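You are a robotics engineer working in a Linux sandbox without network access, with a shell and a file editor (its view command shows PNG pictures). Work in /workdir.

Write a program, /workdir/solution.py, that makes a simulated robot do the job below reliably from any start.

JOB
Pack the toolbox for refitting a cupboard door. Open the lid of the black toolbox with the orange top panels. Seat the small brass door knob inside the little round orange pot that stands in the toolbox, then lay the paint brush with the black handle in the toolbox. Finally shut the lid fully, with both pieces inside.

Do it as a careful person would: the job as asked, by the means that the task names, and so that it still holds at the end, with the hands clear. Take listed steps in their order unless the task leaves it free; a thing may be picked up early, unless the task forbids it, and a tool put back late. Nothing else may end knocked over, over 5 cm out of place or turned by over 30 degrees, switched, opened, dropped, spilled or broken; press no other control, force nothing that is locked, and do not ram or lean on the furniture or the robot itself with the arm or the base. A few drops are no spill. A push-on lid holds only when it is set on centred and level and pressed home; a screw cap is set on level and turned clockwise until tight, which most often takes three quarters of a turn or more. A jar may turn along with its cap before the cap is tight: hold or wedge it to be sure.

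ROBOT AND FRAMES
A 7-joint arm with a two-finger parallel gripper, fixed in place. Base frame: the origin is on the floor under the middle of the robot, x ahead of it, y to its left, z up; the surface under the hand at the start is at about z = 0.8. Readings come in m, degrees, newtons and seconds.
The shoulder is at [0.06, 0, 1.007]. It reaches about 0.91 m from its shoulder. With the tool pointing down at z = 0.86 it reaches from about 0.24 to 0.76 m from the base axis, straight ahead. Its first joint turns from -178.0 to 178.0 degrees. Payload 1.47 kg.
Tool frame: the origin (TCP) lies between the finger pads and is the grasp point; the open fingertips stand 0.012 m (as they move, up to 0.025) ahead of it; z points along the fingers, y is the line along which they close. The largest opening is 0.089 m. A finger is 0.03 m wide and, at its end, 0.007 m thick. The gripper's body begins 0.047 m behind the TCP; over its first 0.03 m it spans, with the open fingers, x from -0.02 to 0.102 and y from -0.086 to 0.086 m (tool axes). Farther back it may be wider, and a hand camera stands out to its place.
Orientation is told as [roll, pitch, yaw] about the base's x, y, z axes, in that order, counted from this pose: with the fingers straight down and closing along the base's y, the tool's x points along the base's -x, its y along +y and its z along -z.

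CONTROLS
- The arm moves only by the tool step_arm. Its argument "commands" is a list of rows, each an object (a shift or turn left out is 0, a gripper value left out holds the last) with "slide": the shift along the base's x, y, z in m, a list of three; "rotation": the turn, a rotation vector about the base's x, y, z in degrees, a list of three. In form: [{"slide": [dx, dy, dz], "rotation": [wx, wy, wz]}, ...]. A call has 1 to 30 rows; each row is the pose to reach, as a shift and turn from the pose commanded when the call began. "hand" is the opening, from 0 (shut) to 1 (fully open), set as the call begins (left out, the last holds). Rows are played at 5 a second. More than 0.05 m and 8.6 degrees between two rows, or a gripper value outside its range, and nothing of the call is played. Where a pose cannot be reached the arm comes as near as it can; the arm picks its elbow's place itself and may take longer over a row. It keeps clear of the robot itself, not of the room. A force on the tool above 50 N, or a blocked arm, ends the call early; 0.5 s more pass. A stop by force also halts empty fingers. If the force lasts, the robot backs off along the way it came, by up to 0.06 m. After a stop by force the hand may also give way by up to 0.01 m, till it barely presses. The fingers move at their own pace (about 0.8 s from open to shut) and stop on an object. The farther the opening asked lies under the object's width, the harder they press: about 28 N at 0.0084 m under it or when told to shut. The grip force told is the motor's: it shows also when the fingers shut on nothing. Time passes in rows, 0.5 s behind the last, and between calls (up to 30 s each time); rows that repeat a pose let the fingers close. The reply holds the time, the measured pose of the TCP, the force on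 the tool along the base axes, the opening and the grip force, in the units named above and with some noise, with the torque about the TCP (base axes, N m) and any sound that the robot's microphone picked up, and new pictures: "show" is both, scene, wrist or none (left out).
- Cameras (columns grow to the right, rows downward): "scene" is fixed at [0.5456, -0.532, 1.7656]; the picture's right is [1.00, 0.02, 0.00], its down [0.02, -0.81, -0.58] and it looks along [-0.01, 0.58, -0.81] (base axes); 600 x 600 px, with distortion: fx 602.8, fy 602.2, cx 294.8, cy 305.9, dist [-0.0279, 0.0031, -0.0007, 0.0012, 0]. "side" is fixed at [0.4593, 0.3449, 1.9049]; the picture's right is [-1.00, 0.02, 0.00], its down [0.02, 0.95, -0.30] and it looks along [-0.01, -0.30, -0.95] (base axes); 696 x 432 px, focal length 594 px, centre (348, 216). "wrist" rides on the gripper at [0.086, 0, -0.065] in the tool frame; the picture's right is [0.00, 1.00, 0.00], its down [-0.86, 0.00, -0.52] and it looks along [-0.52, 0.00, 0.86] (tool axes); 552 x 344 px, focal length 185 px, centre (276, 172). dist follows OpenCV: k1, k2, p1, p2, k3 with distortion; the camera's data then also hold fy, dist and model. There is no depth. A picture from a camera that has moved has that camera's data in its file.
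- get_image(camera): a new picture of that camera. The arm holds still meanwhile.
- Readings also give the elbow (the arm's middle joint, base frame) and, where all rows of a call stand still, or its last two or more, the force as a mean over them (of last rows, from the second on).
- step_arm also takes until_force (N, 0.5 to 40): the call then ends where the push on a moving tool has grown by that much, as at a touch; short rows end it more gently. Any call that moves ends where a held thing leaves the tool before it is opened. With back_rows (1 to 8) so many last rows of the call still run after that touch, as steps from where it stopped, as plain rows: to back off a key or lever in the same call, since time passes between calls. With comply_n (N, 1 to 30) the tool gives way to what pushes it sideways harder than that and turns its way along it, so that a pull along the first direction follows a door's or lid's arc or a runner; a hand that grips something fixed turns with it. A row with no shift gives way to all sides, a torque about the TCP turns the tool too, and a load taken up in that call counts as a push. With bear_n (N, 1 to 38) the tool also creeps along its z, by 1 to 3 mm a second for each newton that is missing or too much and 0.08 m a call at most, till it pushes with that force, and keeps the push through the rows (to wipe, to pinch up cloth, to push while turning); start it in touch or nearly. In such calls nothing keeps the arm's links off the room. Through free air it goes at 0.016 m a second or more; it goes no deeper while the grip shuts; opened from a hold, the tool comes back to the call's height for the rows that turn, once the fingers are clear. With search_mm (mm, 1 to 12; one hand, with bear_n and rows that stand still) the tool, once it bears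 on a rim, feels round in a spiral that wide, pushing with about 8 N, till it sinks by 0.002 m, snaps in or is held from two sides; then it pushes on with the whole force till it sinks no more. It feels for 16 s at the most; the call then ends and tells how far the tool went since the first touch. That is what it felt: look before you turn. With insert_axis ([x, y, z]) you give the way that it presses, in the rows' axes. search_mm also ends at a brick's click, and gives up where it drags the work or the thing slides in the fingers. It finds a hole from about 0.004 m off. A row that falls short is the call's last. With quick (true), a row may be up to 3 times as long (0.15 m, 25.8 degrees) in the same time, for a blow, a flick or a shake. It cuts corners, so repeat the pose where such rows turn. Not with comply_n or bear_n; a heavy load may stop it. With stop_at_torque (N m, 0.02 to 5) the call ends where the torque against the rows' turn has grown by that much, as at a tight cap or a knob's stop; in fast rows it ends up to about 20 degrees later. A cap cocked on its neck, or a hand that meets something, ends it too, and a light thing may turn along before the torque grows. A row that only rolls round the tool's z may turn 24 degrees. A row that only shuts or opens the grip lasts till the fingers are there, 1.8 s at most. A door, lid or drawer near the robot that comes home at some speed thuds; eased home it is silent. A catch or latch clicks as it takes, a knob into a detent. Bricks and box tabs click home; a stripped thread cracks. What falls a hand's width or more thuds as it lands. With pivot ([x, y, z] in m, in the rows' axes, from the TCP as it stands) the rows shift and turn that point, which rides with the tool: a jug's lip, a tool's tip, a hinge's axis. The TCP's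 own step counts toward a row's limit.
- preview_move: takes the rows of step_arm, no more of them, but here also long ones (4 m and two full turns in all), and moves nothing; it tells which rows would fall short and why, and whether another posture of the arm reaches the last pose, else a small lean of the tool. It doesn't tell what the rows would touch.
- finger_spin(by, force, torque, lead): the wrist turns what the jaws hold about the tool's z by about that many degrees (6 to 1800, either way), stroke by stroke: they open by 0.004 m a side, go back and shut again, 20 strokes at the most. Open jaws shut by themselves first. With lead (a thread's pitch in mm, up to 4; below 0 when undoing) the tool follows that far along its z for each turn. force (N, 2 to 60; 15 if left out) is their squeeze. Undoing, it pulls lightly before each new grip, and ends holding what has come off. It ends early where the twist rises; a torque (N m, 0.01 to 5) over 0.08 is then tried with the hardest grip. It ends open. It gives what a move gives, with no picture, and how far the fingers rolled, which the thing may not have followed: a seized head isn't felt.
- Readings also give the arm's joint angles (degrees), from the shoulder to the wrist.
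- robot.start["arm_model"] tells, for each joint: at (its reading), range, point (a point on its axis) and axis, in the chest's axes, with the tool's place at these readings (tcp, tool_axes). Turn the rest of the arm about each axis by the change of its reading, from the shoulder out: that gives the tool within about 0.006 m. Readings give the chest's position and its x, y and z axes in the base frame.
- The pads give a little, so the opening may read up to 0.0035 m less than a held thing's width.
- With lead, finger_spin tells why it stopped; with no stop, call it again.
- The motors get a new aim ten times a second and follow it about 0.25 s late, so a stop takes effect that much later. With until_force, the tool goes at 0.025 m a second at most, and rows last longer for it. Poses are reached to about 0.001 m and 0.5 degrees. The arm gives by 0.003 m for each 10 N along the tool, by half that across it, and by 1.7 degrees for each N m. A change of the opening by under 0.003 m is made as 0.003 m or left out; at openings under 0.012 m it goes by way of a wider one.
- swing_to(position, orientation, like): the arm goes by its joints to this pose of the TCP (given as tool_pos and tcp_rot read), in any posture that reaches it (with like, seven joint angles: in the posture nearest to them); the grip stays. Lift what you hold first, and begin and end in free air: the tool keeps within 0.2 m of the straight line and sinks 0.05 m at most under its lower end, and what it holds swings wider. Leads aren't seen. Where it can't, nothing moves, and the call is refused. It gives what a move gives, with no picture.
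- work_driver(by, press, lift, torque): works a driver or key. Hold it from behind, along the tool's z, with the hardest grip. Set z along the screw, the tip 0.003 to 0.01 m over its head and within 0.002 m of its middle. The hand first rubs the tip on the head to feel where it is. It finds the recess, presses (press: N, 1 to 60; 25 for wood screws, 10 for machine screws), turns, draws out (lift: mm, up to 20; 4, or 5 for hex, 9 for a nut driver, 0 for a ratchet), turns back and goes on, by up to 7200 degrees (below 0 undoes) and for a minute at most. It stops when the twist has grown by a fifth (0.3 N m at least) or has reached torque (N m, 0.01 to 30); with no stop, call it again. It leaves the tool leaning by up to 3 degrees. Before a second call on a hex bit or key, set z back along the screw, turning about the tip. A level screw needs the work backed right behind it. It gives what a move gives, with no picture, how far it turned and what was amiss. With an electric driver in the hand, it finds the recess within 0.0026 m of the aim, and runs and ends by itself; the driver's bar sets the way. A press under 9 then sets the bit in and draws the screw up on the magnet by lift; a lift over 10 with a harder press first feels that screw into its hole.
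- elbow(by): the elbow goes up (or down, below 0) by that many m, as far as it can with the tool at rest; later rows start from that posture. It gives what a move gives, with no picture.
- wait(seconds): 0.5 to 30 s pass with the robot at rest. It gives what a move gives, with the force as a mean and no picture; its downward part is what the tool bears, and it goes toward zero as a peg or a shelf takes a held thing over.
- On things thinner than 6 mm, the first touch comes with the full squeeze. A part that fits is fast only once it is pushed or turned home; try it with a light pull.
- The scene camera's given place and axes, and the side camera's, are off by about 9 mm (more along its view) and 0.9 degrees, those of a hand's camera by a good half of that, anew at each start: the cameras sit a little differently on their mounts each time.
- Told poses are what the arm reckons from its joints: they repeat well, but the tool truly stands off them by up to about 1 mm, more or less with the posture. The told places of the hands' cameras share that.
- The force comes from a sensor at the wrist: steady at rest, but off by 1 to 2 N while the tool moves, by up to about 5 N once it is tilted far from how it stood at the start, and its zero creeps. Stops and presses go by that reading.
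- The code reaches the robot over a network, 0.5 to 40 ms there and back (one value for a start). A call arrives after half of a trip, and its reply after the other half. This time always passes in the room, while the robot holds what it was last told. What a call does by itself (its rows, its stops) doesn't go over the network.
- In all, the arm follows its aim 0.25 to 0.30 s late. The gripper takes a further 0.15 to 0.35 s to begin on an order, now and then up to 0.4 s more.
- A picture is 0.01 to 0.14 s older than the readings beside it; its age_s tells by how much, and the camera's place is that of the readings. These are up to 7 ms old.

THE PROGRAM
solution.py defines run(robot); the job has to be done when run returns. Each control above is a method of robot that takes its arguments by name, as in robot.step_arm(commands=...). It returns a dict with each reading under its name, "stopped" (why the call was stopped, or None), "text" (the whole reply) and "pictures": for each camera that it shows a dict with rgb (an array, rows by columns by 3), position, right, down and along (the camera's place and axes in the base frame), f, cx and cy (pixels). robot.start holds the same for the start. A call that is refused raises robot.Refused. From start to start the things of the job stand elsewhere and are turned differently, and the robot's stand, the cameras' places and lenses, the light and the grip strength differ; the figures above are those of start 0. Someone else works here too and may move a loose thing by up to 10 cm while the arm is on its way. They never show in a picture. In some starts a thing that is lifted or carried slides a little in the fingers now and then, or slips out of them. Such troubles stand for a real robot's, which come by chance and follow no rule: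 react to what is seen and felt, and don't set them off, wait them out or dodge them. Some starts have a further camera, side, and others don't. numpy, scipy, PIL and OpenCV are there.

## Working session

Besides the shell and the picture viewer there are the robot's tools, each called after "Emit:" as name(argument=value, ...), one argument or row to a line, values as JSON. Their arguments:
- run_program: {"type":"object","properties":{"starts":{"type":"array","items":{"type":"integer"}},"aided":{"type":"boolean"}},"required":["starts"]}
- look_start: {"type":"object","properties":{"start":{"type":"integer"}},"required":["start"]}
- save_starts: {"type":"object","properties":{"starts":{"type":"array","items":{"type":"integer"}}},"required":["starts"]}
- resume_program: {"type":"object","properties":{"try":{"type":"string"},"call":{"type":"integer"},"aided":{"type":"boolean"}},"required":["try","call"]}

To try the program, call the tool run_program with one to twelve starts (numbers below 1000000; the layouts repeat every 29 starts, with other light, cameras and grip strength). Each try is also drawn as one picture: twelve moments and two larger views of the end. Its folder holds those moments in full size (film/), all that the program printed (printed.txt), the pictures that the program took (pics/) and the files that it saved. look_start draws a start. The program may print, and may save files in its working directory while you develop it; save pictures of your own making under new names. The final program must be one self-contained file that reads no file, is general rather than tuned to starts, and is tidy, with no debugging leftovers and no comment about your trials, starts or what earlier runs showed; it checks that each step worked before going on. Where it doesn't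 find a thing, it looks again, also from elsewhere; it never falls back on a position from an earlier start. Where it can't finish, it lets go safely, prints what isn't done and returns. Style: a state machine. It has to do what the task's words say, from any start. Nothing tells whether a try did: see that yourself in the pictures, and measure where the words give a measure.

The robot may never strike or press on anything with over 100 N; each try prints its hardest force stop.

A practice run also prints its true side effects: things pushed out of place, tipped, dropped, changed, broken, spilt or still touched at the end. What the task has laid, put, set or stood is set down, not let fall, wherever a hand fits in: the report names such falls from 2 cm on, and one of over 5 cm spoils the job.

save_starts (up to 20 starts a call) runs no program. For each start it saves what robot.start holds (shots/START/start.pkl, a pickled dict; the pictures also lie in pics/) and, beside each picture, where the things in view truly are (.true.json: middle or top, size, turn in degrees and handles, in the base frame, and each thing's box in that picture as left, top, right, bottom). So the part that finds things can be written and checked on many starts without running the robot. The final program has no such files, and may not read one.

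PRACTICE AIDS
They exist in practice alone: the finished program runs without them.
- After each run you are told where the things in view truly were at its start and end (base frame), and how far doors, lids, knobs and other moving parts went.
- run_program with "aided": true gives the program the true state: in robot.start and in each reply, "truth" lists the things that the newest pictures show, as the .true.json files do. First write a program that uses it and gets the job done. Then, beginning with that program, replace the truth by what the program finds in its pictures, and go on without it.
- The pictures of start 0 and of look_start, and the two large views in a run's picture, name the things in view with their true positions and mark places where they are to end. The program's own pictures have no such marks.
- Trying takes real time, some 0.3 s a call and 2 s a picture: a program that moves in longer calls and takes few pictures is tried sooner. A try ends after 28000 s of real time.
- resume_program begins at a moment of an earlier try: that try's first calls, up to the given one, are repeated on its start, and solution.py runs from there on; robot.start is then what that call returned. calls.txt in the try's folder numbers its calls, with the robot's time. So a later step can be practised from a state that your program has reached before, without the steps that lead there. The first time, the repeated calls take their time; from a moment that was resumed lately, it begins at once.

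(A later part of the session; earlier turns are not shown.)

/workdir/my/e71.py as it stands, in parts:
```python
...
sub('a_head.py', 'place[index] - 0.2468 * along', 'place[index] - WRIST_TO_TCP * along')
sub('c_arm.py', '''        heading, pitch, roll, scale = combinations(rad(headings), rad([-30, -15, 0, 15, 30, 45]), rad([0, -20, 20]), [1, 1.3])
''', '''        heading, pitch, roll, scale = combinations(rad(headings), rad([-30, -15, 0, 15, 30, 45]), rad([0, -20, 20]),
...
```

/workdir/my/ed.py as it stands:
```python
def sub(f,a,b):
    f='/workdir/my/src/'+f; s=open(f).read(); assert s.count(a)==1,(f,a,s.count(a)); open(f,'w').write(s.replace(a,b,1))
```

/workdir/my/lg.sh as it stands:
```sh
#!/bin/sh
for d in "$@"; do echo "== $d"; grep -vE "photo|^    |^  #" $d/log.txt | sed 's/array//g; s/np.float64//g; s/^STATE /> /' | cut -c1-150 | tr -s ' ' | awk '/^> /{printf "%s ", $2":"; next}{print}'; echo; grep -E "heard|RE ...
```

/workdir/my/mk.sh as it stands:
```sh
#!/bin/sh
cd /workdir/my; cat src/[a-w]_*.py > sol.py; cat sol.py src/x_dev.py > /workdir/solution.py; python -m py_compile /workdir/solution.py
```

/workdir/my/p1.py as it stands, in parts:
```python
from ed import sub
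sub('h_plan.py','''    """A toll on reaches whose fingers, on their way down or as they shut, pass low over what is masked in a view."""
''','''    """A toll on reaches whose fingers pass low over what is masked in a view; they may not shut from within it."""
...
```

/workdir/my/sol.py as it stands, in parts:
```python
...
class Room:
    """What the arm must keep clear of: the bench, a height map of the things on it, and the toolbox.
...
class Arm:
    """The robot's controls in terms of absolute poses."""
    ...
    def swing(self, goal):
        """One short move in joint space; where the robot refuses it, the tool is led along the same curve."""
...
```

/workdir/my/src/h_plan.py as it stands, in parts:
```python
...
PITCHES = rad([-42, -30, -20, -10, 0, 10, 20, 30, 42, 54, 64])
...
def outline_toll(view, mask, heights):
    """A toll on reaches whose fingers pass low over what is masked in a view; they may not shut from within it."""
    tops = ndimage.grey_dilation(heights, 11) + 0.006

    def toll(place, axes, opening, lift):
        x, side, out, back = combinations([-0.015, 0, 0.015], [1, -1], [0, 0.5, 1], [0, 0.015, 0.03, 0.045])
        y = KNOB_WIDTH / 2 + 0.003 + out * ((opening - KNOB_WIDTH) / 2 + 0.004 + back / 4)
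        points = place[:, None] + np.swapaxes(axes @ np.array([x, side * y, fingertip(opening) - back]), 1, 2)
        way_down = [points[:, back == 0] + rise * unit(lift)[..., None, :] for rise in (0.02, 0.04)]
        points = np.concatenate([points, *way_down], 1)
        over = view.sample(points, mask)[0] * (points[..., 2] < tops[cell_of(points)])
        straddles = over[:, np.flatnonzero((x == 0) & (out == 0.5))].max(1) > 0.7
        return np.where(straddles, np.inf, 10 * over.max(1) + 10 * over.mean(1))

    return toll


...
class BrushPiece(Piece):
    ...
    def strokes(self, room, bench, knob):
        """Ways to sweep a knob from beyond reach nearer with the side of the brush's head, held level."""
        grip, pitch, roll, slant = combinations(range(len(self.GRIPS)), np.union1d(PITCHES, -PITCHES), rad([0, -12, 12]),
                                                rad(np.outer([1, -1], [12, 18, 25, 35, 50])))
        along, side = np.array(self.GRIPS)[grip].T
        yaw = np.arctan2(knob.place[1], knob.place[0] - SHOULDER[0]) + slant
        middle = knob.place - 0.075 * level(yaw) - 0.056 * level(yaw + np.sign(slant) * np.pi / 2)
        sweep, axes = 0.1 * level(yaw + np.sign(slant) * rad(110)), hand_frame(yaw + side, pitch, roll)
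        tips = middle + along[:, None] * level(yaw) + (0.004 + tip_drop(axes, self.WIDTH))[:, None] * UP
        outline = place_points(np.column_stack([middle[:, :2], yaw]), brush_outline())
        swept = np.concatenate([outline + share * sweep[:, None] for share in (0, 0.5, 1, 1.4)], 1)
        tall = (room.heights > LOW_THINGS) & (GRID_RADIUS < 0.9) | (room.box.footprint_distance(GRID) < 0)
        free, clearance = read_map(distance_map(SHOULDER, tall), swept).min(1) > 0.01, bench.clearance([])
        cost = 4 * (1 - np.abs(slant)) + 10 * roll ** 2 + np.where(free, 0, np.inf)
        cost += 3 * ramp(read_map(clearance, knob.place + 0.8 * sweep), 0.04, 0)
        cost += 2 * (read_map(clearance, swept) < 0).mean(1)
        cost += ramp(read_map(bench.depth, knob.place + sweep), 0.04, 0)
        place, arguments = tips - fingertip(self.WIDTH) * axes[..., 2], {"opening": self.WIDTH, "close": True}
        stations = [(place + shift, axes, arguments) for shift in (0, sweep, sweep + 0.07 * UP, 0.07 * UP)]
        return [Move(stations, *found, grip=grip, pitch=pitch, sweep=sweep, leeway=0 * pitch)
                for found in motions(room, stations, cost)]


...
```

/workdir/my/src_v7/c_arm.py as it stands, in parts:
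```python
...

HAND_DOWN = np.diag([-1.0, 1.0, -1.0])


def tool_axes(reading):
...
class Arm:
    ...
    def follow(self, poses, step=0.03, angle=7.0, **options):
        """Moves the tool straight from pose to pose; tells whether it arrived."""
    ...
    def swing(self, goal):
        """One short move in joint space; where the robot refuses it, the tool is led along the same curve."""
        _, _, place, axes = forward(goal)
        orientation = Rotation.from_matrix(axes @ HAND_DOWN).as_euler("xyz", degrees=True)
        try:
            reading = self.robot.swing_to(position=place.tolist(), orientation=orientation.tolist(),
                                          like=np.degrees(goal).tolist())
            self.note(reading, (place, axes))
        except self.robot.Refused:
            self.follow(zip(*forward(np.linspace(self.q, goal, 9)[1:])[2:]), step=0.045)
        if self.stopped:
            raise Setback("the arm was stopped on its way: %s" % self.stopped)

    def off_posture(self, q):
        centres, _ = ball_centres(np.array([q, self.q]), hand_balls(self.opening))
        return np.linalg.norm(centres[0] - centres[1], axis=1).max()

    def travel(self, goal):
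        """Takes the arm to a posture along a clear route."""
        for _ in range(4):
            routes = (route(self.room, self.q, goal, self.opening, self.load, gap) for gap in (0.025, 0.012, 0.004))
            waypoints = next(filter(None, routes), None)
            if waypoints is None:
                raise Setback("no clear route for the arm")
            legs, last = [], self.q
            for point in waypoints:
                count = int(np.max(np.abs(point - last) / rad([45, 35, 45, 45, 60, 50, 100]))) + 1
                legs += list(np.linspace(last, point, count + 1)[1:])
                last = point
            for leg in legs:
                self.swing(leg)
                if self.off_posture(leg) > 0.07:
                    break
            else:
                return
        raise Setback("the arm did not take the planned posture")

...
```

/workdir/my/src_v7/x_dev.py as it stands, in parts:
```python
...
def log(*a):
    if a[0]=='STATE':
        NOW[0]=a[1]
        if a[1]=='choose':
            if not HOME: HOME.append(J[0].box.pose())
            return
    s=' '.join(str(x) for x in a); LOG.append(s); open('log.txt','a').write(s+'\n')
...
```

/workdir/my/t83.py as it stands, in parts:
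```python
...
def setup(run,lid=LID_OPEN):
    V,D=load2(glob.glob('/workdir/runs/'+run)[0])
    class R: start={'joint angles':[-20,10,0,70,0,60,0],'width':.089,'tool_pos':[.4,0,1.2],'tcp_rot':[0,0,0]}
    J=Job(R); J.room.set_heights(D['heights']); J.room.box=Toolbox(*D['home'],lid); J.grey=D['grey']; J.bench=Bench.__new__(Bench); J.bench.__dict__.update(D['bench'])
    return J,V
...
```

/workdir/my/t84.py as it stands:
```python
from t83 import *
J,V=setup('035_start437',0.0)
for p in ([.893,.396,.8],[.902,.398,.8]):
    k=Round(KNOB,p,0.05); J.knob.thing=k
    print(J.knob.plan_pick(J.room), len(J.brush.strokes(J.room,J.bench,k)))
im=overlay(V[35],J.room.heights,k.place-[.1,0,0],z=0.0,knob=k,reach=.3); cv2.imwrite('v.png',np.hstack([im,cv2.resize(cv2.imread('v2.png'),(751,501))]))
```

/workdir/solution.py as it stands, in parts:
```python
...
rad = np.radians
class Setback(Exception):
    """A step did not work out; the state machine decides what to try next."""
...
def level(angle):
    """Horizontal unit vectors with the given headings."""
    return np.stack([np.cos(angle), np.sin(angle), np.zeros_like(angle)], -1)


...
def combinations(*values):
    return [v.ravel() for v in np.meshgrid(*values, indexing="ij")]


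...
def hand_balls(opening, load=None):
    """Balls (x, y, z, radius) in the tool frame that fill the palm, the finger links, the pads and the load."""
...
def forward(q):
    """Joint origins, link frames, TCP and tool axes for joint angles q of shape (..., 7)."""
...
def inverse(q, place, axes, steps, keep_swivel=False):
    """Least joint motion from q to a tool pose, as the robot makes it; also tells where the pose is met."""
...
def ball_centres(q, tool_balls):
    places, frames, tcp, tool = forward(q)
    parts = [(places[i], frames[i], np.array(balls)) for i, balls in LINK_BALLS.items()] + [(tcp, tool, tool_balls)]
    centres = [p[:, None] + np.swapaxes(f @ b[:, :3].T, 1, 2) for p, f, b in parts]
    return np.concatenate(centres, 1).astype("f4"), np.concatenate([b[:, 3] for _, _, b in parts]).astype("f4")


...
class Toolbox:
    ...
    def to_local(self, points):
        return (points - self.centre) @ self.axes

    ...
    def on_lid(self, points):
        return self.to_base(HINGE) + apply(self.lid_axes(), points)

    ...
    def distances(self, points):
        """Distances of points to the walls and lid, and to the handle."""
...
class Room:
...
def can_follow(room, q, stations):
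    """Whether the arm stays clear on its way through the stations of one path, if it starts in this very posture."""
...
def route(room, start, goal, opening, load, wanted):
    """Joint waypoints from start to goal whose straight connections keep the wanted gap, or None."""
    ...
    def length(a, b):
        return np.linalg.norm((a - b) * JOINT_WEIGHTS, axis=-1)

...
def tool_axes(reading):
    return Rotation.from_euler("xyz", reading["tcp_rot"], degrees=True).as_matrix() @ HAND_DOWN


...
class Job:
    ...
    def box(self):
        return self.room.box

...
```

View /workdir/my/v.png

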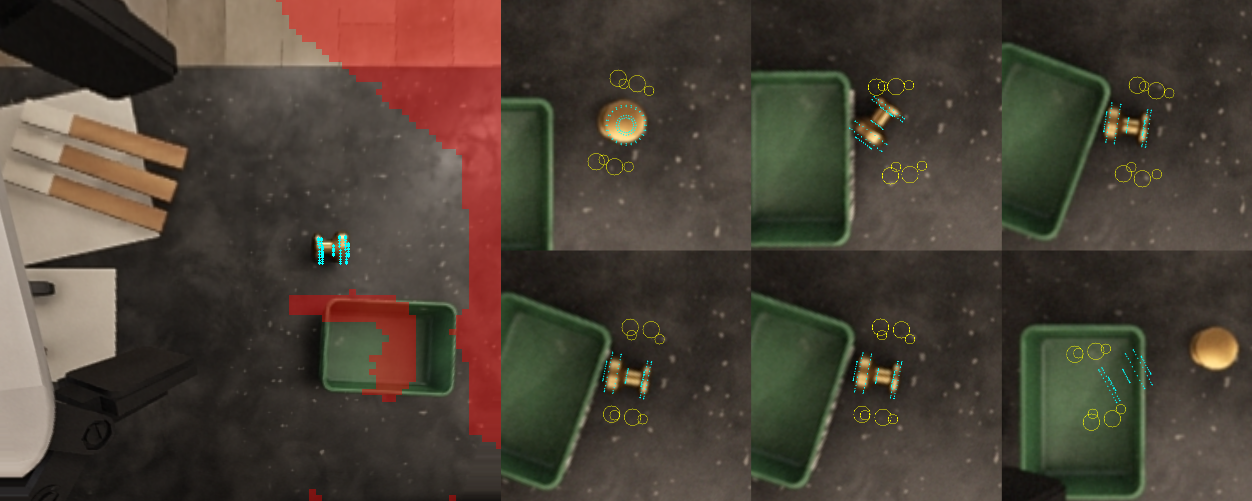

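```bash
cd /workdir/my; cat > p2.py <<'E'
from ed import sub
sub('h_plan.py','''        straddles = over[:, np.flatnonzero((x == 0) & (out == 0.5))].max(1) > 0.7
        return np.where(straddles, np.inf, 10 * over.max(1) + 10 * over.mean(1))
''','''        return np.where(over.max(1) > 0.95, np.inf, 10 * over.max(1) + 10 * over.mean(1))
''')
sub('h_plan.py','''"""A toll on reaches whose fingers pass low over what is masked in a view; they may not shut from within it."""''',
'''"""A toll on reaches whose fingers graze what is masked in a view; going right into it is barred."""''')
sub('h_plan.py','''        grip, pitch, roll, slant = combinations(range(len(self.GRIPS)), np.union1d(PITCHES, -PITCHES), rad([0, -12, 12]),
                                                rad(np.outer([1, -1], [12, 18, 25, 35, 50])))
''','''        grip, pitch, roll, slant, length = combinations(
            range(len(self.GRIPS)), np.union1d(PITCHES, -PITCHES), rad([0, -12, 12]),
            rad(np.outer([1, -1], [12, 18, 25, 35, 50])), [0.1, 0.055])
''')
sub('h_plan.py','''sweep, axes = 0.1 * level(yaw''','''sweep, axes = length[:, None] * level(yaw''')
sub('h_plan.py','''cost = 4 * (1 - np.abs(slant)) + 10 * roll ** 2 + np.where''','''cost = 4 * (1 - np.abs(slant)) + 10 * roll ** 2 + 60 * (length.max() - length) + np.where''')
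sub('c_arm.py','''        """One short move in joint space; where the robot refuses it, the tool is led along the same curve."""''',
'''        """One short move in joint space; where the robot refuses it, the tool is led there if that is clear too."""''')
sub('c_arm.py','''            self.follow(zip(*forward(np.linspace(self.q, goal, 9)[1:])[2:]), step=0.045)
''','''            log('refused', np.degrees(self.q).round(1).tolist(), np.degrees(goal).round(1).tolist())
            poses = list(zip(*forward(np.linspace(self.q, goal, 5)[1:])[2:]))
            arguments = {"opening": self.opening, "load": self.load, "close": True}
            if not can_follow(self.room, self.q, [(place[None], axes[None], arguments) for place, axes in poses]):
                raise Setback("the arm cannot take the planned way")
            self.follow(poses)
''')
sub('c_arm.py','''        """Takes the arm to a posture along a clear route."""
        for _ in range(4):''','''        """Takes the arm to a posture along a clear route, in short legs; if it strays, the route is planned afresh."""
        for _ in range(5):''')
sub('c_arm.py','''rad([45, 35, 45, 45, 60, 50, 100])''','''LONGEST_LEG''')
sub('c_arm.py','''                if self.off_posture(leg) > 0.07:
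''','''                log('    leg', '%.3f' % self.off_posture(leg), np.degrees(leg).round().tolist(), np.degrees(self.q - leg).round().tolist()) if self.off_posture(leg) > 0.03 else 0
                if self.off_posture(leg) > 0.055:
''')
sub('c_arm.py','''HAND_DOWN = np.diag([-1.0, 1.0, -1.0])
''','''HAND_DOWN = np.diag([-1.0, 1.0, -1.0])
LONGEST_LEG = rad([28, 14, 18, 22, 25, 22, 45])
''')
E
PYTHONPATH=. python p2.py; ./mk.sh; cp final_v6.py /workdir/solution.py; python t83.py | head -12; python t84.py; python t74.py
```

```text
0.2158346176147461
126 0
cost 10.7 0.044 [0.1, 2.9] pitch 20 roll 0 across 0.26 -0.021
cost 10.7 0.044 [0.4, 1.1] pitch 10 roll 0 across 0.26 -0.024
cost 10.7 0.044 [0.4, 1.1] pitch -10 roll 0 across 0.26 -0.024
   cost 10.7 0.044 [0.1, 2.9] pitch 20 roll 0 across 0.26 -0.021
   cost 10.7 0.044 [0.4, 1.1] pitch 10 roll 0 across 0.26 -0.024
   cost 10.7 0.044 [0.4, 1.1] pitch -10 roll 0 across 0.26 -0.024
   cost 10.8 0.044 [0.1, 2.9] pitch -20 roll 0 across 0.26 -0.021
0.18779397010803223
12 0
cost 19.1 0.044 [6.9, 4.0] pitch 30 roll 24 across 0.88 -0.011
None 83
None 71
cost 0.2 toll 0.0 pitch 30 roll 0 0.1s 1
cost 10.2 toll 0.1 pitch 30 roll -12 0.5s 1
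cost 4.4 toll 0.0 pitch -30 roll 12 0.2s 1
cost 6.2 toll 2.2 pitch -20 roll -12 0.5s 1
cost 4.1 toll 0.1 pitch -20 roll -12 0.2s 1
cost 11.5 toll 0.1 pitch 20 roll -12 0.5s 1
```

```bash
cd /workdir/my; ./mk.sh; cat hook3.py >> /workdir/solution.py; python -m py_compile /workdir/solution.py
```

```text
(no output)
```

Emit:
run_program(
  starts=[437,442,446,451,453,454,458,429],
  aided=true,
)

```text
start 437: the program ran to its end; ended at 774 s after 472 calls; force stops 0; side effects: none; picture: runs/040_start437/film.png
truly, at the start (base frame, m): toolbox lid middle [0.543, -0.102, 0.935], turned to -0.0 degrees (shut 0.0, open 105.0); cupboard knob middle [0.741, 0.47, 0.817], turned -3.0 degrees; back box middle [0.664, -0.075, 0.836], turned -23.0 degrees; paint brush middle [0.459, 0.345, 0.808], turned -178.0 degrees; toolbox middle [0.543, -0.102, 0.857], turned -5.0 degrees; paint brush middle [0.449, 0.28, 0.808], turned 177.0 degrees; paper strip middle [0.47, 0.307, 0.8], its own corners [[0.64, 0.239, 0.8], [0.64, 0.374, 0.8], [0.3, 0.375, 0.8], [0.3, 0.24, 0.8]], 100% lying open; paint kettle middle [0.38, 0.483, 0.843], turned 90.0 degrees
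truly, at the end (base frame, m): toolbox lid middle [0.558, -0.1, 0.935], turned to -0.0 degrees (shut 0.0, open 105.0); cupboard knob middle [0.671, -0.085, 0.827], turned -78.0 degrees; paint brush middle [0.507, -0.108, 0.814], turned 158.0 degrees; toolbox middle [0.558, -0.099, 0.857], turned -7.0 degrees; ultrasonic bath start button middle [0.864, 0.036, 0.881], slid to -0.0 (shut 0.0, open 0.004)
truly, parts that move: toolbox lid turns from 0 (shut) to 105 (open) degrees: -0 at the start, -0 to 105 on the way, -0 at the end; ultrasonic bath start button slides from 0 (shut) to 4 (open) mm: -0 at the start, -0 to -0 on the way, -0 at the end; fourth black table door turns from 0 (shut) to 110 (open) degrees: 0 at the start, 0 to 0 on the way, 0 at the end
fetch: the knob slipped out of the fingers
HOOK outside
fetch: the knob slipped out of the fingers
fetch: the fingers did not get hold of the knob
shut_lid: the lid did not swing freely
park: the arm was stopped on its way: the held thing left the tool; the commanded pose is now the measured one
park: the knob did not come down where it should
park: the knob did not come down where it should
inspect: the arm was stopped on its way: the held thing left the tool; the commanded pose is now the measured one
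The toolbox is packed and shut.
1216 s real, 774 sim

start 442: the program ran to its end; ended at 508 s after 325 calls; force stops 0; side effects: none; picture: runs/040_start442/film.png
truly, at the start (base frame, m): toolbox lid middle [0.376, -0.323, 0.935], turned to -0.0 degrees (shut 0.0, open 105.0); cupboard knob middle [0.814, -0.298, 0.817], turned 127.0 degrees; paint brush middle [0.604, -0.045, 0.808], turned 137.0 degrees; toolbox middle [0.377, -0.323, 0.857], turned -98.0 degrees; paint brush middle [0.55, -0.085, 0.808], turned 132.0 degrees
truly, at the end (base frame, m): toolbox lid middle [0.375, -0.323, 0.935], turned to -0.0 degrees (shut 0.0, open 105.0); cupboard knob middle [0.352, -0.442, 0.827], turned 49.0 degrees; paint brush middle [0.422, -0.306, 0.814], turned -98.0 degrees; toolbox middle [0.376, -0.323, 0.857], turned -98.0 degrees; paint brush middle [0.55, -0.085, 0.808], turned 132.0 degrees; paper strip middle [0.585, -0.08, 0.8], its own corners [[0.657, -0.248, 0.8], [0.752, -0.153, 0.8], [0.512, 0.088, 0.8], [0.417, -0.007, 0.8]], 100% lying open; ultrasonic bath start button middle [0.631, -0.518, 0.881], slid to -0.0 (shut 0.0, open 0.004)
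truly, parts that move: toolbox lid turns from 0 (shut) to 105 (open) degrees: -0 at the start, -0 to 105 on the way, -0 at the end; ultrasonic bath start button slides from 0 (shut) to 4 (open) mm: -0 at the start, -0 to -0 on the way, -0 at the end; fuse tester switch turns from 0 (shut) to 56 (open) degrees: -0 at the start, -0 to -0 on the way, -0 at the end
HOOK outside
fetch: the knob slipped out of the fingers
The toolbox is packed and shut.
763 s real, 508 sim

start 446: the program ran to its end; ended at 521 s after 320 calls; force stops 0; side effects: none; picture: runs/040_start446/film.png
truly, at the start (base frame, m): toolbox lid middle [0.455, 0.173, 0.935], turned to -0.0 degrees (shut 0.0, open 105.0); cupboard knob middle [0.914, -0.182, 0.817], turned -31.0 degrees; paint brush middle [0.804, 0.306, 0.808], turned -89.0 degrees; toolbox middle [0.455, 0.173, 0.857], turned 111.0 degrees
truly, at the end (base frame, m): toolbox lid middle [0.455, 0.173, 0.935], turned to -0.0 degrees (shut 0.0, open 105.0); cupboard knob middle [0.416, 0.287, 0.827], turned -61.0 degrees; paint brush middle [0.52, 0.141, 0.814], turned -62.0 degrees; toolbox middle [0.455, 0.173, 0.857], turned 111.0 degrees
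truly, parts that move: toolbox lid turns from 0 (shut) to 105 (open) degrees: -0 at the start, -0 to 105 on the way, -0 at the end; ultrasonic bath start button slides from 0 (shut) to 4 (open) mm: -0 at the start, -0 to -0 on the way, -0 at the end; hot air station switch turns from 0 (shut) to 56 (open) degrees: -0 at the start, -0 to -0 on the way, -0 at the end; hot air station heat dial turns from 0 (shut) to 180 (open) degrees: 0 at the start, 0 to 0 on the way, 0 at the end; fuse tester switch turns from 0 (shut) to 56 (open) degrees: -0 at the start, -0 to -0 on the way, -0 at the end
HOOK outside
fetch: the knob slipped out of the fingers
fetch: the fingers did not get hold of the knob
fetch: the brush slipped out of the fingers
fetch: the brush slipped out of the fingers
The toolbox is packed and shut.
806 s real, 521 sim

start 451: the program ran to its end; ended at 365 s after 248 calls; force stops 0; side effects: none; picture: runs/040_start451/film.png
truly, at the start (base frame, m): toolbox lid middle [0.323, -0.391, 0.935], turned to -0.0 degrees (shut 0.0, open 105.0); cupboard knob middle [0.887, -0.214, 0.817], turned -165.0 degrees; paint brush middle [0.569, -0.08, 0.808], turned 137.0 degrees; toolbox middle [0.323, -0.391, 0.857], turned -85.0 degrees
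truly, at the end (base frame, m): toolbox lid middle [0.322, -0.391, 0.935], turned to -0.0 degrees (shut 0.0, open 105.0); cupboard knob middle [0.335, -0.515, 0.827], turned -15.0 degrees; paint brush middle [0.373, -0.356, 0.814], turned -85.0 degrees; toolbox middle [0.323, -0.391, 0.857], turned -86.0 degrees
truly, parts that move: toolbox lid turns from 0 (shut) to 105 (open) degrees: -0 at the start, -0 to 105 on the way, -0 at the end; ultrasonic bath start button slides from 0 (shut) to 4 (open) mm: -0 at the start, -0 to -0 on the way, -0 at the end; fuse tester switch turns from 0 (shut) to 56 (open) degrees: -0 at the start, -0 to -0 on the way, -0 at the end
HOOK outside
fetch: the knob slipped out of the fingers
fetch: the knob slipped out of the fingers
The toolbox is packed and shut.
522 s real, 365 sim

start 453: the program ran to its end; ended at 502 s after 309 calls; force stops 0; side effects: none; picture: runs/040_start453/film.png
truly, at the start (base frame, m): toolbox lid middle [0.438, 0.185, 0.935], turned to -0.0 degrees (shut 0.0, open 105.0); cupboard knob middle [0.815, -0.212, 0.817], turned -126.0 degrees; paint brush middle [0.795, 0.191, 0.808], turned 92.0 degrees; toolbox middle [0.438, 0.185, 0.857], turned 126.0 degrees; ultrasonic bath start button middle [0.48, -0.163, 0.881], slid to -0.0 (shut 0.0, open 0.004)
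truly, at the end (base frame, m): toolbox lid middle [0.437, 0.185, 0.935], turned to -0.0 degrees (shut 0.0, open 105.0); cupboard knob middle [0.371, 0.298, 0.827], turned 138.0 degrees; paint brush middle [0.504, 0.171, 0.814], turned -47.0 degrees; toolbox middle [0.437, 0.185, 0.857], turned 126.0 degrees
truly, parts that move: toolbox lid turns from 0 (shut) to 105 (open) degrees: -0 at the start, -0 to 105 on the way, -0 at the end; ultrasonic bath start button slides from 0 (shut) to 4 (open) mm: -0 at the start, -0 to -0 on the way, -0 at the end; fuse tester switch turns from 0 (shut) to 56 (open) degrees: -0 at the start, -0 to -0 on the way, -0 at the end; hot air station switch turns from 0 (shut) to 56 (open) degrees: -0 at the start, -0 to -0 on the way, -0 at the end; hot air station heat dial turns from 0 (shut) to 180 (open) degrees: 0 at the start, 0 to 0 on the way, 0 at the end
fetch: the fingers did not get hold of the knob
fetch: the knob slipped out of the fingers
HOOK outside
fetch: the knob slipped out of the fingers
The toolbox is packed and shut.
799 s real, 502 sim

start 454: the program ran to its end; ended at 340 s after 205 calls; force stops 0; side effects: none; picture: runs/040_start454/film.png
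truly, at the start (base frame, m): toolbox lid middle [0.513, 0.119, 0.935], turned to -0.0 degrees (shut 0.0, open 105.0); cupboard knob middle [0.819, -0.157, 0.817], turned -163.0 degrees; paint brush middle [0.799, 0.287, 0.808], turned -85.0 degrees; toolbox middle [0.513, 0.119, 0.857], turned 84.0 degrees; ultrasonic bath plug middle [0.292, -0.32, 0.93], turned 90.0 degrees; ultrasonic bath start button middle [0.48, -0.163, 0.881], slid to -0.0 (shut 0.0, open 0.004); ultrasonic bath middle [0.47, -0.245, 0.855], turned 90.0 degrees; ultrasonic bath cord middle [0.343, -0.308, 0.827]; fuse tester switch middle [0.518, -0.435, 0.855], turned to -0.0 degrees (shut 0.0, open 56.0)
truly, at the end (base frame, m): toolbox lid middle [0.514, 0.119, 0.935], turned to -0.0 degrees (shut 0.0, open 105.0); cupboard knob middle [0.537, 0.254, 0.827], turned 31.0 degrees; paint brush middle [0.459, 0.1, 0.814], turned 83.0 degrees; toolbox middle [0.513, 0.119, 0.857], turned 84.0 degrees; ultrasonic bath start button middle [0.48, -0.163, 0.881], slid to -0.0 (shut 0.0, open 0.004); ultrasonic bath middle [0.47, -0.245, 0.855], turned 90.0 degrees; paint brush middle [0.73, 0.201, 0.808], turned 87.0 degrees
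truly, parts that move: toolbox lid turns from 0 (shut) to 105 (open) degrees: -0 at the start, -0 to 105 on the way, -0 at the end; ultrasonic bath start button slides from 0 (shut) to 4 (open) mm: -0 at the start, -0 to -0 on the way, -0 at the end; fuse tester switch turns from 0 (shut) to 56 (open) degrees: -0 at the start, -0 to -0 on the way, -0 at the end; hot air station switch turns from 0 (shut) to 56 (open) degrees: -0 at the start, -0 to -0 on the way, -0 at the end; hot air station heat dial turns from 0 (shut) to 180 (open) degrees: 0 at the start, 0 to 0 on the way, 0 at the end
HOOK inside
fetch: the knob slipped out of the fingers
The toolbox is packed and shut.
551 s real, 340 sim

start 458: the program ran to its end; ended at 644 s after 425 calls; force stops 0; side effects: none; picture: runs/040_start458/film.png
truly, at the start (base frame, m): toolbox lid middle [0.45, 0.17, 0.935], turned to -0.0 degrees (shut 0.0, open 105.0); cupboard knob middle [0.84, -0.208, 0.817], turned 32.0 degrees; back box middle [0.535, 0.079, 0.828], turned -135.0 degrees; paint brush middle [0.795, 0.191, 0.808], turned 92.0 degrees; toolbox middle [0.45, 0.17, 0.857], turned -45.0 degrees
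truly, at the end (base frame, m): toolbox lid middle [0.447, 0.171, 0.935], turned to -0.0 degrees (shut 0.0, open 105.0); cupboard knob middle [0.54, 0.083, 0.827], turned -18.0 degrees; paint brush middle [0.396, 0.152, 0.814], turned 145.0 degrees; toolbox middle [0.447, 0.171, 0.857], turned -42.0 degrees; ultrasonic bath start button middle [0.48, -0.163, 0.881], slid to -0.0 (shut 0.0, open 0.004)
truly, parts that move: toolbox lid turns from 0 (shut) to 105 (open) degrees: -0 at the start, -0 to 105 on the way, -0 at the end; ultrasonic bath start button slides from 0 (shut) to 4 (open) mm: -0 at the start, -0 to -0 on the way, -0 at the end; fuse tester switch turns from 0 (shut) to 56 (open) degrees: -0 at the start, -0 to -0 on the way, -0 at the end; hot air station switch turns from 0 (shut) to 56 (open) degrees: -0 at the start, -0 to -0 on the way, -0 at the end; hot air station heat dial turns from 0 (shut) to 180 (open) degrees: 0 at the start, 0 to 0 on the way, 0 at the end
HOOK outside
fetch: the knob slipped out of the fingers
park: the arm was stopped on its way: the held thing left the tool; the commanded pose is now the measured one
fetch: the brush slipped out of the fingers
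The toolbox is packed and shut.
1064 s real, 644 sim

start 429: the program ran to its end; ended at 503 s after 328 calls; force stops 0; side effects: none; picture: runs/040_start429/film.png
truly, at the start (base frame, m): toolbox lid middle [0.45, 0.17, 0.935], turned to -0.0 degrees (shut 0.0, open 105.0); cupboard knob middle [0.84, -0.208, 0.817], turned 32.0 degrees; paint brush middle [0.795, 0.191, 0.808], turned 92.0 degrees; toolbox middle [0.45, 0.17, 0.857], turned -45.0 degrees; ultrasonic bath plug middle [0.292, -0.32, 0.93], turned 90.0 degrees; ultrasonic bath start button middle [0.48, -0.163, 0.881], slid to -0.0 (shut 0.0, open 0.004); ultrasonic bath middle [0.47, -0.245, 0.855], turned 90.0 degrees; ultrasonic bath cord middle [0.343, -0.308, 0.827]
truly, at the end (base frame, m): toolbox lid middle [0.449, 0.171, 0.935], turned to -0.0 degrees (shut 0.0, open 105.0); cupboard knob middle [0.536, 0.088, 0.827], turned -86.0 degrees; paint brush middle [0.462, 0.225, 0.814], turned 130.0 degrees; toolbox middle [0.449, 0.171, 0.857], turned -43.0 degrees; ultrasonic bath start button middle [0.48, -0.163, 0.881], slid to -0.0 (shut 0.0, open 0.004)
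truly, parts that move: toolbox lid turns from 0 (shut) to 105 (open) degrees: -0 at the start, -0 to 105 on the way, -0 at the end; ultrasonic bath start button slides from 0 (shut) to 4 (open) mm: -0 at the start, -0 to -0 on the way, -0 at the end; fuse tester switch turns from 0 (shut) to 56 (open) degrees: -0 at the start, -0 to -0 on the way, -0 at the end; hot air station switch turns from 0 (shut) to 56 (open) degrees: -0 at the start, -0 to -0 on the way, -0 at the end; hot air station heat dial turns from 0 (shut) to 180 (open) degrees: 0 at the start, 0 to 0 on the way, 0 at the end
HOOK inside
fetch: the knob slipped out of the fingers
The toolbox is packed and shut.
813 s real, 503 sim
```

```bash
cd /workdir/my; cp final_v6.py /workdir/solution.py; grep -h "^refused\|  leg \|blocked" /workdir/runs/040_*/log.txt | cut -c1-200 | head -50; ./lg.sh /workdir/runs/040_start437 | cut -c1-200 | sed -n 10,75p
```

```text
  #190 t270 step_arm 4 {'until_force': 6} [0.8   0.202 0.847] w0.0601 F [-1.2  1.1  1.4] stopped in row 4: the arm was blocked (forearm on something outside); the commanded pose is now the measured on
    leg 0.098 [58.0, 65.0, -34.0, 61.0, -56.0, 123.0, 23.0] [-23.0, -4.0, 47.0, -2.0, -32.0, 20.0, 7.0]
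    leg 0.177 [90.0, -92.0, 21.0, 151.0, 143.0, -61.0, 8.0] [33.0, 13.0, 5.0, 5.0, -18.0, -23.0, 28.0]
refused [81.8, 15.1, 5.9, 124.0, -51.3, 121.0, 94.1] [85.6, 19.9, 2.0, 144.0, -60.2, 129.5, 93.6]
inspect: pot [0.116 0.034 0.806] True share 3.1361645e-20 brush False
fetch: search the knob [0.741 0.474 0.8 ] (([0.745, 0.47 , 0.8 ]), None)
pick the knob [0.736 0.461 0.842] pitch/roll [42. 0.] cost 0.9 [-0.001 0.001 0. ]
SETBACK fetch the knob slipped out of the fingers
recover: inspect: pot [0.117 0.033 0.806] True share 0.0 brush False
fetch: search the knob [0.718 0.443 0.8 ] (([0.74 , 0.451, 0.8 ]), None)
pick the knob [0.731 0.449 0.844] pitch/roll [30. 0.] cost 0.6 [0.003 0.001 0. ]
HOOK drop outside [0.789 0.227 0.8 ]
SETBACK fetch the knob slipped out of the fingers
recover: inspect: pot [0.116 0.036 0.806] True share 0.0 brush False
fetch: search the knob [0.771 0.235 0.8 ] (([0.825, 0.197, 0.8 ]), (-0.05235987755982989))
search the knob [0.825 0.197 0.8 ] (([0.825, 0.197, 0.8 ]), (-0.05235987755982989))
pick the knob [0.798 0.198 0.829] pitch/roll [54. 0.] cost 6.7 [0.001 0. 0. ]
SETBACK fetch the fingers did not get hold of the knob
recover: inspect: pot [0.135 0.023 0.806] True share 0.0 brush False
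fetch: search the knob [0.825 0.197 0.8 ] (([0.825, 0.197, 0.8 ]), (0.0))
shut_lid: grip [0. 0. 0. 0. 0.] off 0.0
locate_box: located (([ 0.015, 0.002, -0.02 ]), (-0.034775077028249654))
prepare: direct the knob 7.218813168230503
fetch: search the knob [0.825 0.197 0.8 ] (([0.824, 0.196, 0.8 ]), (0.05235987755982989))
pick the knob [0.822 0.195 0.832] pitch/roll [20. 0.] cost 3.8 [-0.001 0. 0. ]
park: park the knob [0.653 0.17 0.833] 1.7273363316568193
short of place [ 0.001 0. -0.001]
prepare: direct the knob 0.27036299419666127
direct the brush 0.027353558797095372
open_lid: grip [0. 0. 0. 0. 0.] off 1.0
inspect: pot [0.119 0.034 0.806] True share 8.4033e-21 brush False
fetch: search the knob [0.652 0.172 0.8 ] (([0.653, 0.174, 0.8 ]), (1.7278759594743864))
pick the knob [0.652 0.184 0.832] pitch/roll [-20. 0.] cost 0.4 [-0.001 -0.002 0. ]
stow: park: park the knob [0.687 0.297 0.833] 1.3155404620313182
SETBACK park the arm was stopped on its way: the held thing left the tool; the commanded pose is now the measured one
recover: inspect: pot [0.119 0.034 0.806] True share 0.0 brush False
fetch: search the knob [0.677 0.266 0.8 ] (([0.615, 0.214, 0.8 ]), (3.5081117965086026))
search the knob [0.615 0.214 0.8 ] (([0.616, 0.214, 0.8 ]), (3.4557519189487724))
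pick the knob [0.601 0.214 0.835] pitch/roll [-30. -12.] cost 1.0 [ 0.011 -0.002 0. ]
stow: park: park the knob [0.683 0.306 0.834] 1.2653749900504365
short of place [ 0. 0. -0.009]
SETBACK park the knob did not come down where it should
recover: inspect: pot [0.121 0.033 0.806] True share 1.2849804e-19 brush False
stow: park: park the knob [0.681 0.295 0.834] 1.3638718398561074
short of place [ 0. -0. -0.008]
SETBACK park the knob did not come down where it should
recover: inspect: SETBACK inspect the arm was stopped on its way: the held thing left the tool; the commanded pose is now the measured one
recover: inspect: pot [0.119 0.034 0.806] True share 1.4985655e-20 brush False
fetch: search the knob [0.677 0.317 0.8 ] (([0.729, 0.432, 0.8 ]), (4.4505895925855405))
search the knob [0.729 0.432 0.8 ] (([0.729, 0.433, 0.8 ]), (4.4505895925855405))
pick the knob [0.721 0.419 0.835] pitch/roll [-30. -12.] cost 1.1 [ 0.002 -0.003 0. ]
stow: park: park the knob [0.708 0.303 0.834] 1.3902124454576614
short of place [ 0. -0.001 -0. ]
fetch: search the knob [0.724 0.292 0.8 ] (([0.727, 0.288, 0.8 ]), None)
pick the knob [0.721 0.289 0.84 ] pitch/roll [20. 0.] cost 0.4 [-0.001 0.001 0. ]
stow: stow [ 0.001 -0.003 0. ] the knob [10. 0.] cost 0.3
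short of place [ 0. 0. -0.003]
inspect: pot [0.12 0.032 0.806] True share 1.0 brush False
fetch: search the brush [0.459 0.348 0.8 ] (([0.459, 0.346, 0.8 ]), None)
pick the brush [0.494 0.348 0.826] pitch/roll [0. 0.] cost 0.1 1 [0. 0. 0.]
stow: stow None the brush [0. 0.] cost 0.1
short of place [0. 0. 0.]
inspect: pot [0.117 0.031 0.806] True share 1.0 brush True
shut_lid: grip [0. 0. 0. 0. 0.] off 2.0
locate_box: located (([ 0. , 0. , -0.001]), (0.024126721123206688))

  #132 t190 step_arm 6 {} [0.722 0.449 0.905] w0.0000 F [-0.3  0.  -0.2] stopped in row 5: the held thing left the tool; the commanded pose is now the measured 
  #190 t270 step_arm 4 {'until_force': 6} [0.8   0.202 0.847] w0.0601 F [-1.2  1.1  1.4] stopped in row 4: the arm was blocked (forearm on something outside); t
  #223 t326 step_arm 30 {'until_force': 22} [ 0.543 -0.112  1.019] w0.0104 F [ 0.3 -0.1  0. ] stopped in row 18: the held thing left the tool; the commanded pos
  #294 t469 swing_to 0 {} [0.677 0.266 0.932] w0.0000 F [-0.5 -0.5 -0.7] the held thing left the tool; the commanded pose is now the measured one heard: thud
```

```bash
cd /workdir/my; cat > e81.py <<'E'

def log(*a): pass
def run(robot):
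    np.set_printoptions(precision=0,suppress=True)
    room=Room(); arm=Arm(robot,room)
    a=rad([51.4502,42.1941,-14.8442,58.4161,-30.4123,81.8733,27.2792]); b=rad([58.2429,65.1656,-34.4789,61.109,-55.7704,123.0548,22.5834])
    def go(g):
        try: arm.swing(g)
        except Setback as e: return 'stop'
        return np.degrees(arm.q-g)
    go(a)
    for name,d in (('same',0),('q1+8',[8,0,0,0,0,0,0]),('q1+25',[25,0,0,0,0,0,0]),('q2-10',[0,-10,0,0,0,0,0])):
      for t in (.9,.75,.5,0):
        for u in np.linspace(0,t,5): go(a+u*(b-a)+rad(d))
        print(name,t,go(b+rad(d)))
        for u in (.75,.5,.25,0): go(a+u*(b-a)+rad(d))
E
cat sol.py e81.py > /workdir/solution.py
```

```text
(no output)
```

Emit:
resume_program(
  try="035_start437",
  call=120,
  aided=true,
)

```text
start 437: the program ran to its end; ended at 350 s after 161 calls; force stops 0; side effects: none; picture: runs/041_start437/film.png
truly, at the start (base frame, m): toolbox lid middle [0.543, -0.102, 0.935], turned to -0.0 degrees (shut 0.0, open 105.0); cupboard knob middle [0.741, 0.47, 0.817], turned -3.0 degrees; back box middle [0.664, -0.075, 0.836], turned -23.0 degrees; paint brush middle [0.459, 0.345, 0.808], turned -178.0 degrees; toolbox middle [0.543, -0.102, 0.857], turned -5.0 degrees; paint brush middle [0.449, 0.28, 0.808], turned 177.0 degrees; paper strip middle [0.47, 0.307, 0.8], its own corners [[0.64, 0.239, 0.8], [0.64, 0.374, 0.8], [0.3, 0.375, 0.8], [0.3, 0.24, 0.8]], 100% lying open; paint kettle middle [0.38, 0.483, 0.843], turned 90.0 degrees
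truly, at the end (base frame, m): toolbox lid middle [0.594, 0.031, 1.022], turned to 105.0 degrees (shut 0.0, open 105.0); cupboard knob middle [0.829, 0.323, 0.815], turned 138.0 degrees; back box middle [0.682, -0.099, 0.828], turned 96.0 degrees; paint brush middle [0.459, 0.345, 0.808], turned -178.0 degrees; toolbox middle [0.575, -0.129, 0.857], turned -7.0 degrees; stirring stick middle [0.605, 0.46, 0.803], turned 161.0 degrees; paper strip middle [0.47, 0.307, 0.8], its own corners [[0.64, 0.239, 0.8], [0.64, 0.374, 0.8], [0.3, 0.375, 0.8], [0.3, 0.24, 0.8]], 100% lying open; stirring stick middle [0.617, 0.496, 0.803], turned 161.0 degrees; paper sheet middle [0.575, 0.485, 0.8], its own corners [[0.692, 0.413, 0.8], [0.653, 0.599, 0.8], [0.457, 0.558, 0.8], [0.497, 0.372, 0.801]], 100% lying open; paint brush middle [0.449, 0.28, 0.808], turned 177.0 degrees; stirring stick middle [0.629, 0.532, 0.803], turned 163.0 degrees; paint kettle middle [0.38, 0.483, 0.843], turned 90.0 degrees; ultrasonic bath start button middle [0.864, 0.036, 0.881], slid to -0.0 (shut 0.0, open 0.004)
truly, parts that move: toolbox lid turns from 0 (shut) to 105 (open) degrees: -0 at the start, -0 to 105 on the way, 105 at the end; ultrasonic bath start button slides from 0 (shut) to 4 (open) mm: -0 at the start, -0 to -0 on the way, -0 at the end
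same 0.9 [-1. -0.  1. -0. -1.  0.  0.]
same 0.75 [-1. -1.  2.  0. -1.  0.  1.]
same 0.5 stop
same 0 [-25.  -3.  50.  -2. -35.  21.   7.]
q1+8 0.9 [ 0. -0. -0.  0.  0. -0.  0.]
q1+8 0.75 [ 0. -1.  0.  0. -0. -0.  0.]
q1+8 0.5 [-13.  -4.  26.  -2. -17.  11.   5.]
q1+8 0 [-13.  -4.  26.  -1. -18.  11.   5.]
q1+25 0.9 [-0.  0.  1. -0. -1.  1.  0.]
q1+25 0.75 [-1. -1.  2.  0. -1.  0.  1.]
q1+25 0.5 [-16.  -4.  32.  -2. -21.  13.   6.]
q1+25 0 [-16.  -4.  32.  -2. -22.  13.   5.]
q2-10 0.9 [-1. -0.  1. -0. -1.  1.  0.]
q2-10 0.75 [-1. -0.  2. -0. -1.  1.  0.]
q2-10 0.5 [-0. -0.  0.  0. -0.  0. -0.]
q2-10 0 [-1. -0.  1.  0. -1.  0.  0.]
```

```bash
cd /workdir/my; cp final_v6.py /workdir/solution.py; grep -B6 -A6 "#190 t270" /workdir/runs/040_start437/log.txt | cut -c1-140; grep -B3 -A4 "#223 t326" /workdir/runs/040_start437/log.txt | cut -c1-140; cat > t85.py <<'E'
from t83 import *
J,V=setup('040_start437'); n=int(sys.argv[1]); r=V[n].reading; q=rad(r['joint angles'])[None]; axes=tool_axes(r); p0=np.array(r['tool_pos']); print(r['joint angles'],p0,forward(q)[2])
for t in np.linspace(0,1,6):
    q,met=inverse(q,(p0+t*(np.array([.799,.198,.829])-p0))[None],axes[None],4); c,R=ball_centres(q,hand_balls(.06)); d=J.box.distances(c)[0][0]-R
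    print(np.degrees(q[0]).round(),met,d.argmin(),d.min().round(3),J.box.to_local(c[0,d.argmin()]).round(3))
print(J.box.to_local(J.box.on_lid([-.21,-.224,.017])))
E
python t85.py $(grep -B6 "#190 t270" /workdir/runs/040_start437/log.txt | grep photo | tail -1 | awk '{print $3}')
```

```text
search the knob [0.771 0.235 0.8  ] (array([0.825, 0.197, 0.8  ]), np.float64(-0.05235987755982989))
  #182 photo 38
search the knob [0.825 0.197 0.8  ] (array([0.825, 0.197, 0.8  ]), np.float64(-0.05235987755982989))
  #188 t266 step_arm 1 {'hand': 0.674} [0.765 0.2   0.912] w0.0601 F [-0.4 -0.2 -0.5] 
  #189 photo 39
pick the knob [0.798 0.198 0.829] pitch/roll [54.  0.] cost 6.7  [0.001 0.    0.   ]
  #190 t270 step_arm 4 {'until_force': 6} [0.8   0.202 0.847] w0.0601 F [-1.2  1.1  1.4] stopped in row 4: the arm was blocked (forearm on s
  #191 t271 step_arm 1 {'hand': 0.674} [0.799 0.2   0.847] w0.0601 F [-0.3 -0.3 -0.4] 
SETBACK fetch the fingers did not get hold of the knob
STATE recover
  #192 t272 step_arm 3 {} [0.764 0.198 0.912] w0.0601 F [-0.8 -0.1 -0.6] 
STATE inspect
  #200 t284 step_arm 1 {'hand': 1.0} [ 0.486 -0.158  1.02 ] w0.0889 F [-0.1  0.6  0.2] 
  #220 photo 43
  #221 t313 step_arm 2 {'until_force': 10} [0.564 0.12  1.037] w0.0266 F [-0.2 -0.8  0.2] 
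  #222 t315 step_arm 1 {'hand': 0.124} [0.565 0.119 1.035] w0.0151 F [ 0.2 -4.1  0.3] 
  #223 t326 step_arm 30 {'until_force': 22} [ 0.543 -0.112  1.019] w0.0104 F [ 0.3 -0.1  0. ] stopped in row 18: the held thing left the too
  #224 t327 step_arm 1 {'hand': 0.303} [ 0.543 -0.112  1.019] w0.0263 F [-0.1  0.3  0. ] 
  #225 t328 step_arm 2 {} [ 0.544 -0.105  1.054] w0.0263 F [ 0.   0.2 -0.1] 
STATE locate_box
  #229 t333 step_arm 1 {'hand': 1.0} [ 0.517 -0.043  1.141] w0.0889 F [0.  0.1 0. ] 
[62.1, 52.8, -48.2, 94.4, 72.7, 0.9, -26.3] [0.765 0.2   0.912] [[0.765 0.2   0.913]]
[ 62.  53. -48.  94.  73.   1. -26.] [ True] 6 0.058 [-0.275  0.26   1.194]
[ 59.  55. -45.  92.  74.  -0. -28.] [ True] 6 0.043 [-0.262  0.259  1.183]
[ 57.  57. -42.  89.  76.  -2. -30.] [ True] 6 0.029 [-0.25   0.258  1.171]
[ 54.  59. -40.  87.  77.  -3. -31.] [ True] 6 0.016 [-0.239  0.256  1.158]
[ 52.  61. -38.  84.  78.  -4. -32.] [ True] 6 0.004 [-0.228  0.255  1.144]
[ 50.  64. -36.  81.  78.  -5. -33.] [ True] 6 -0.002 [-0.218  0.254  1.129]
[-0.21   0.188  1.129]
```

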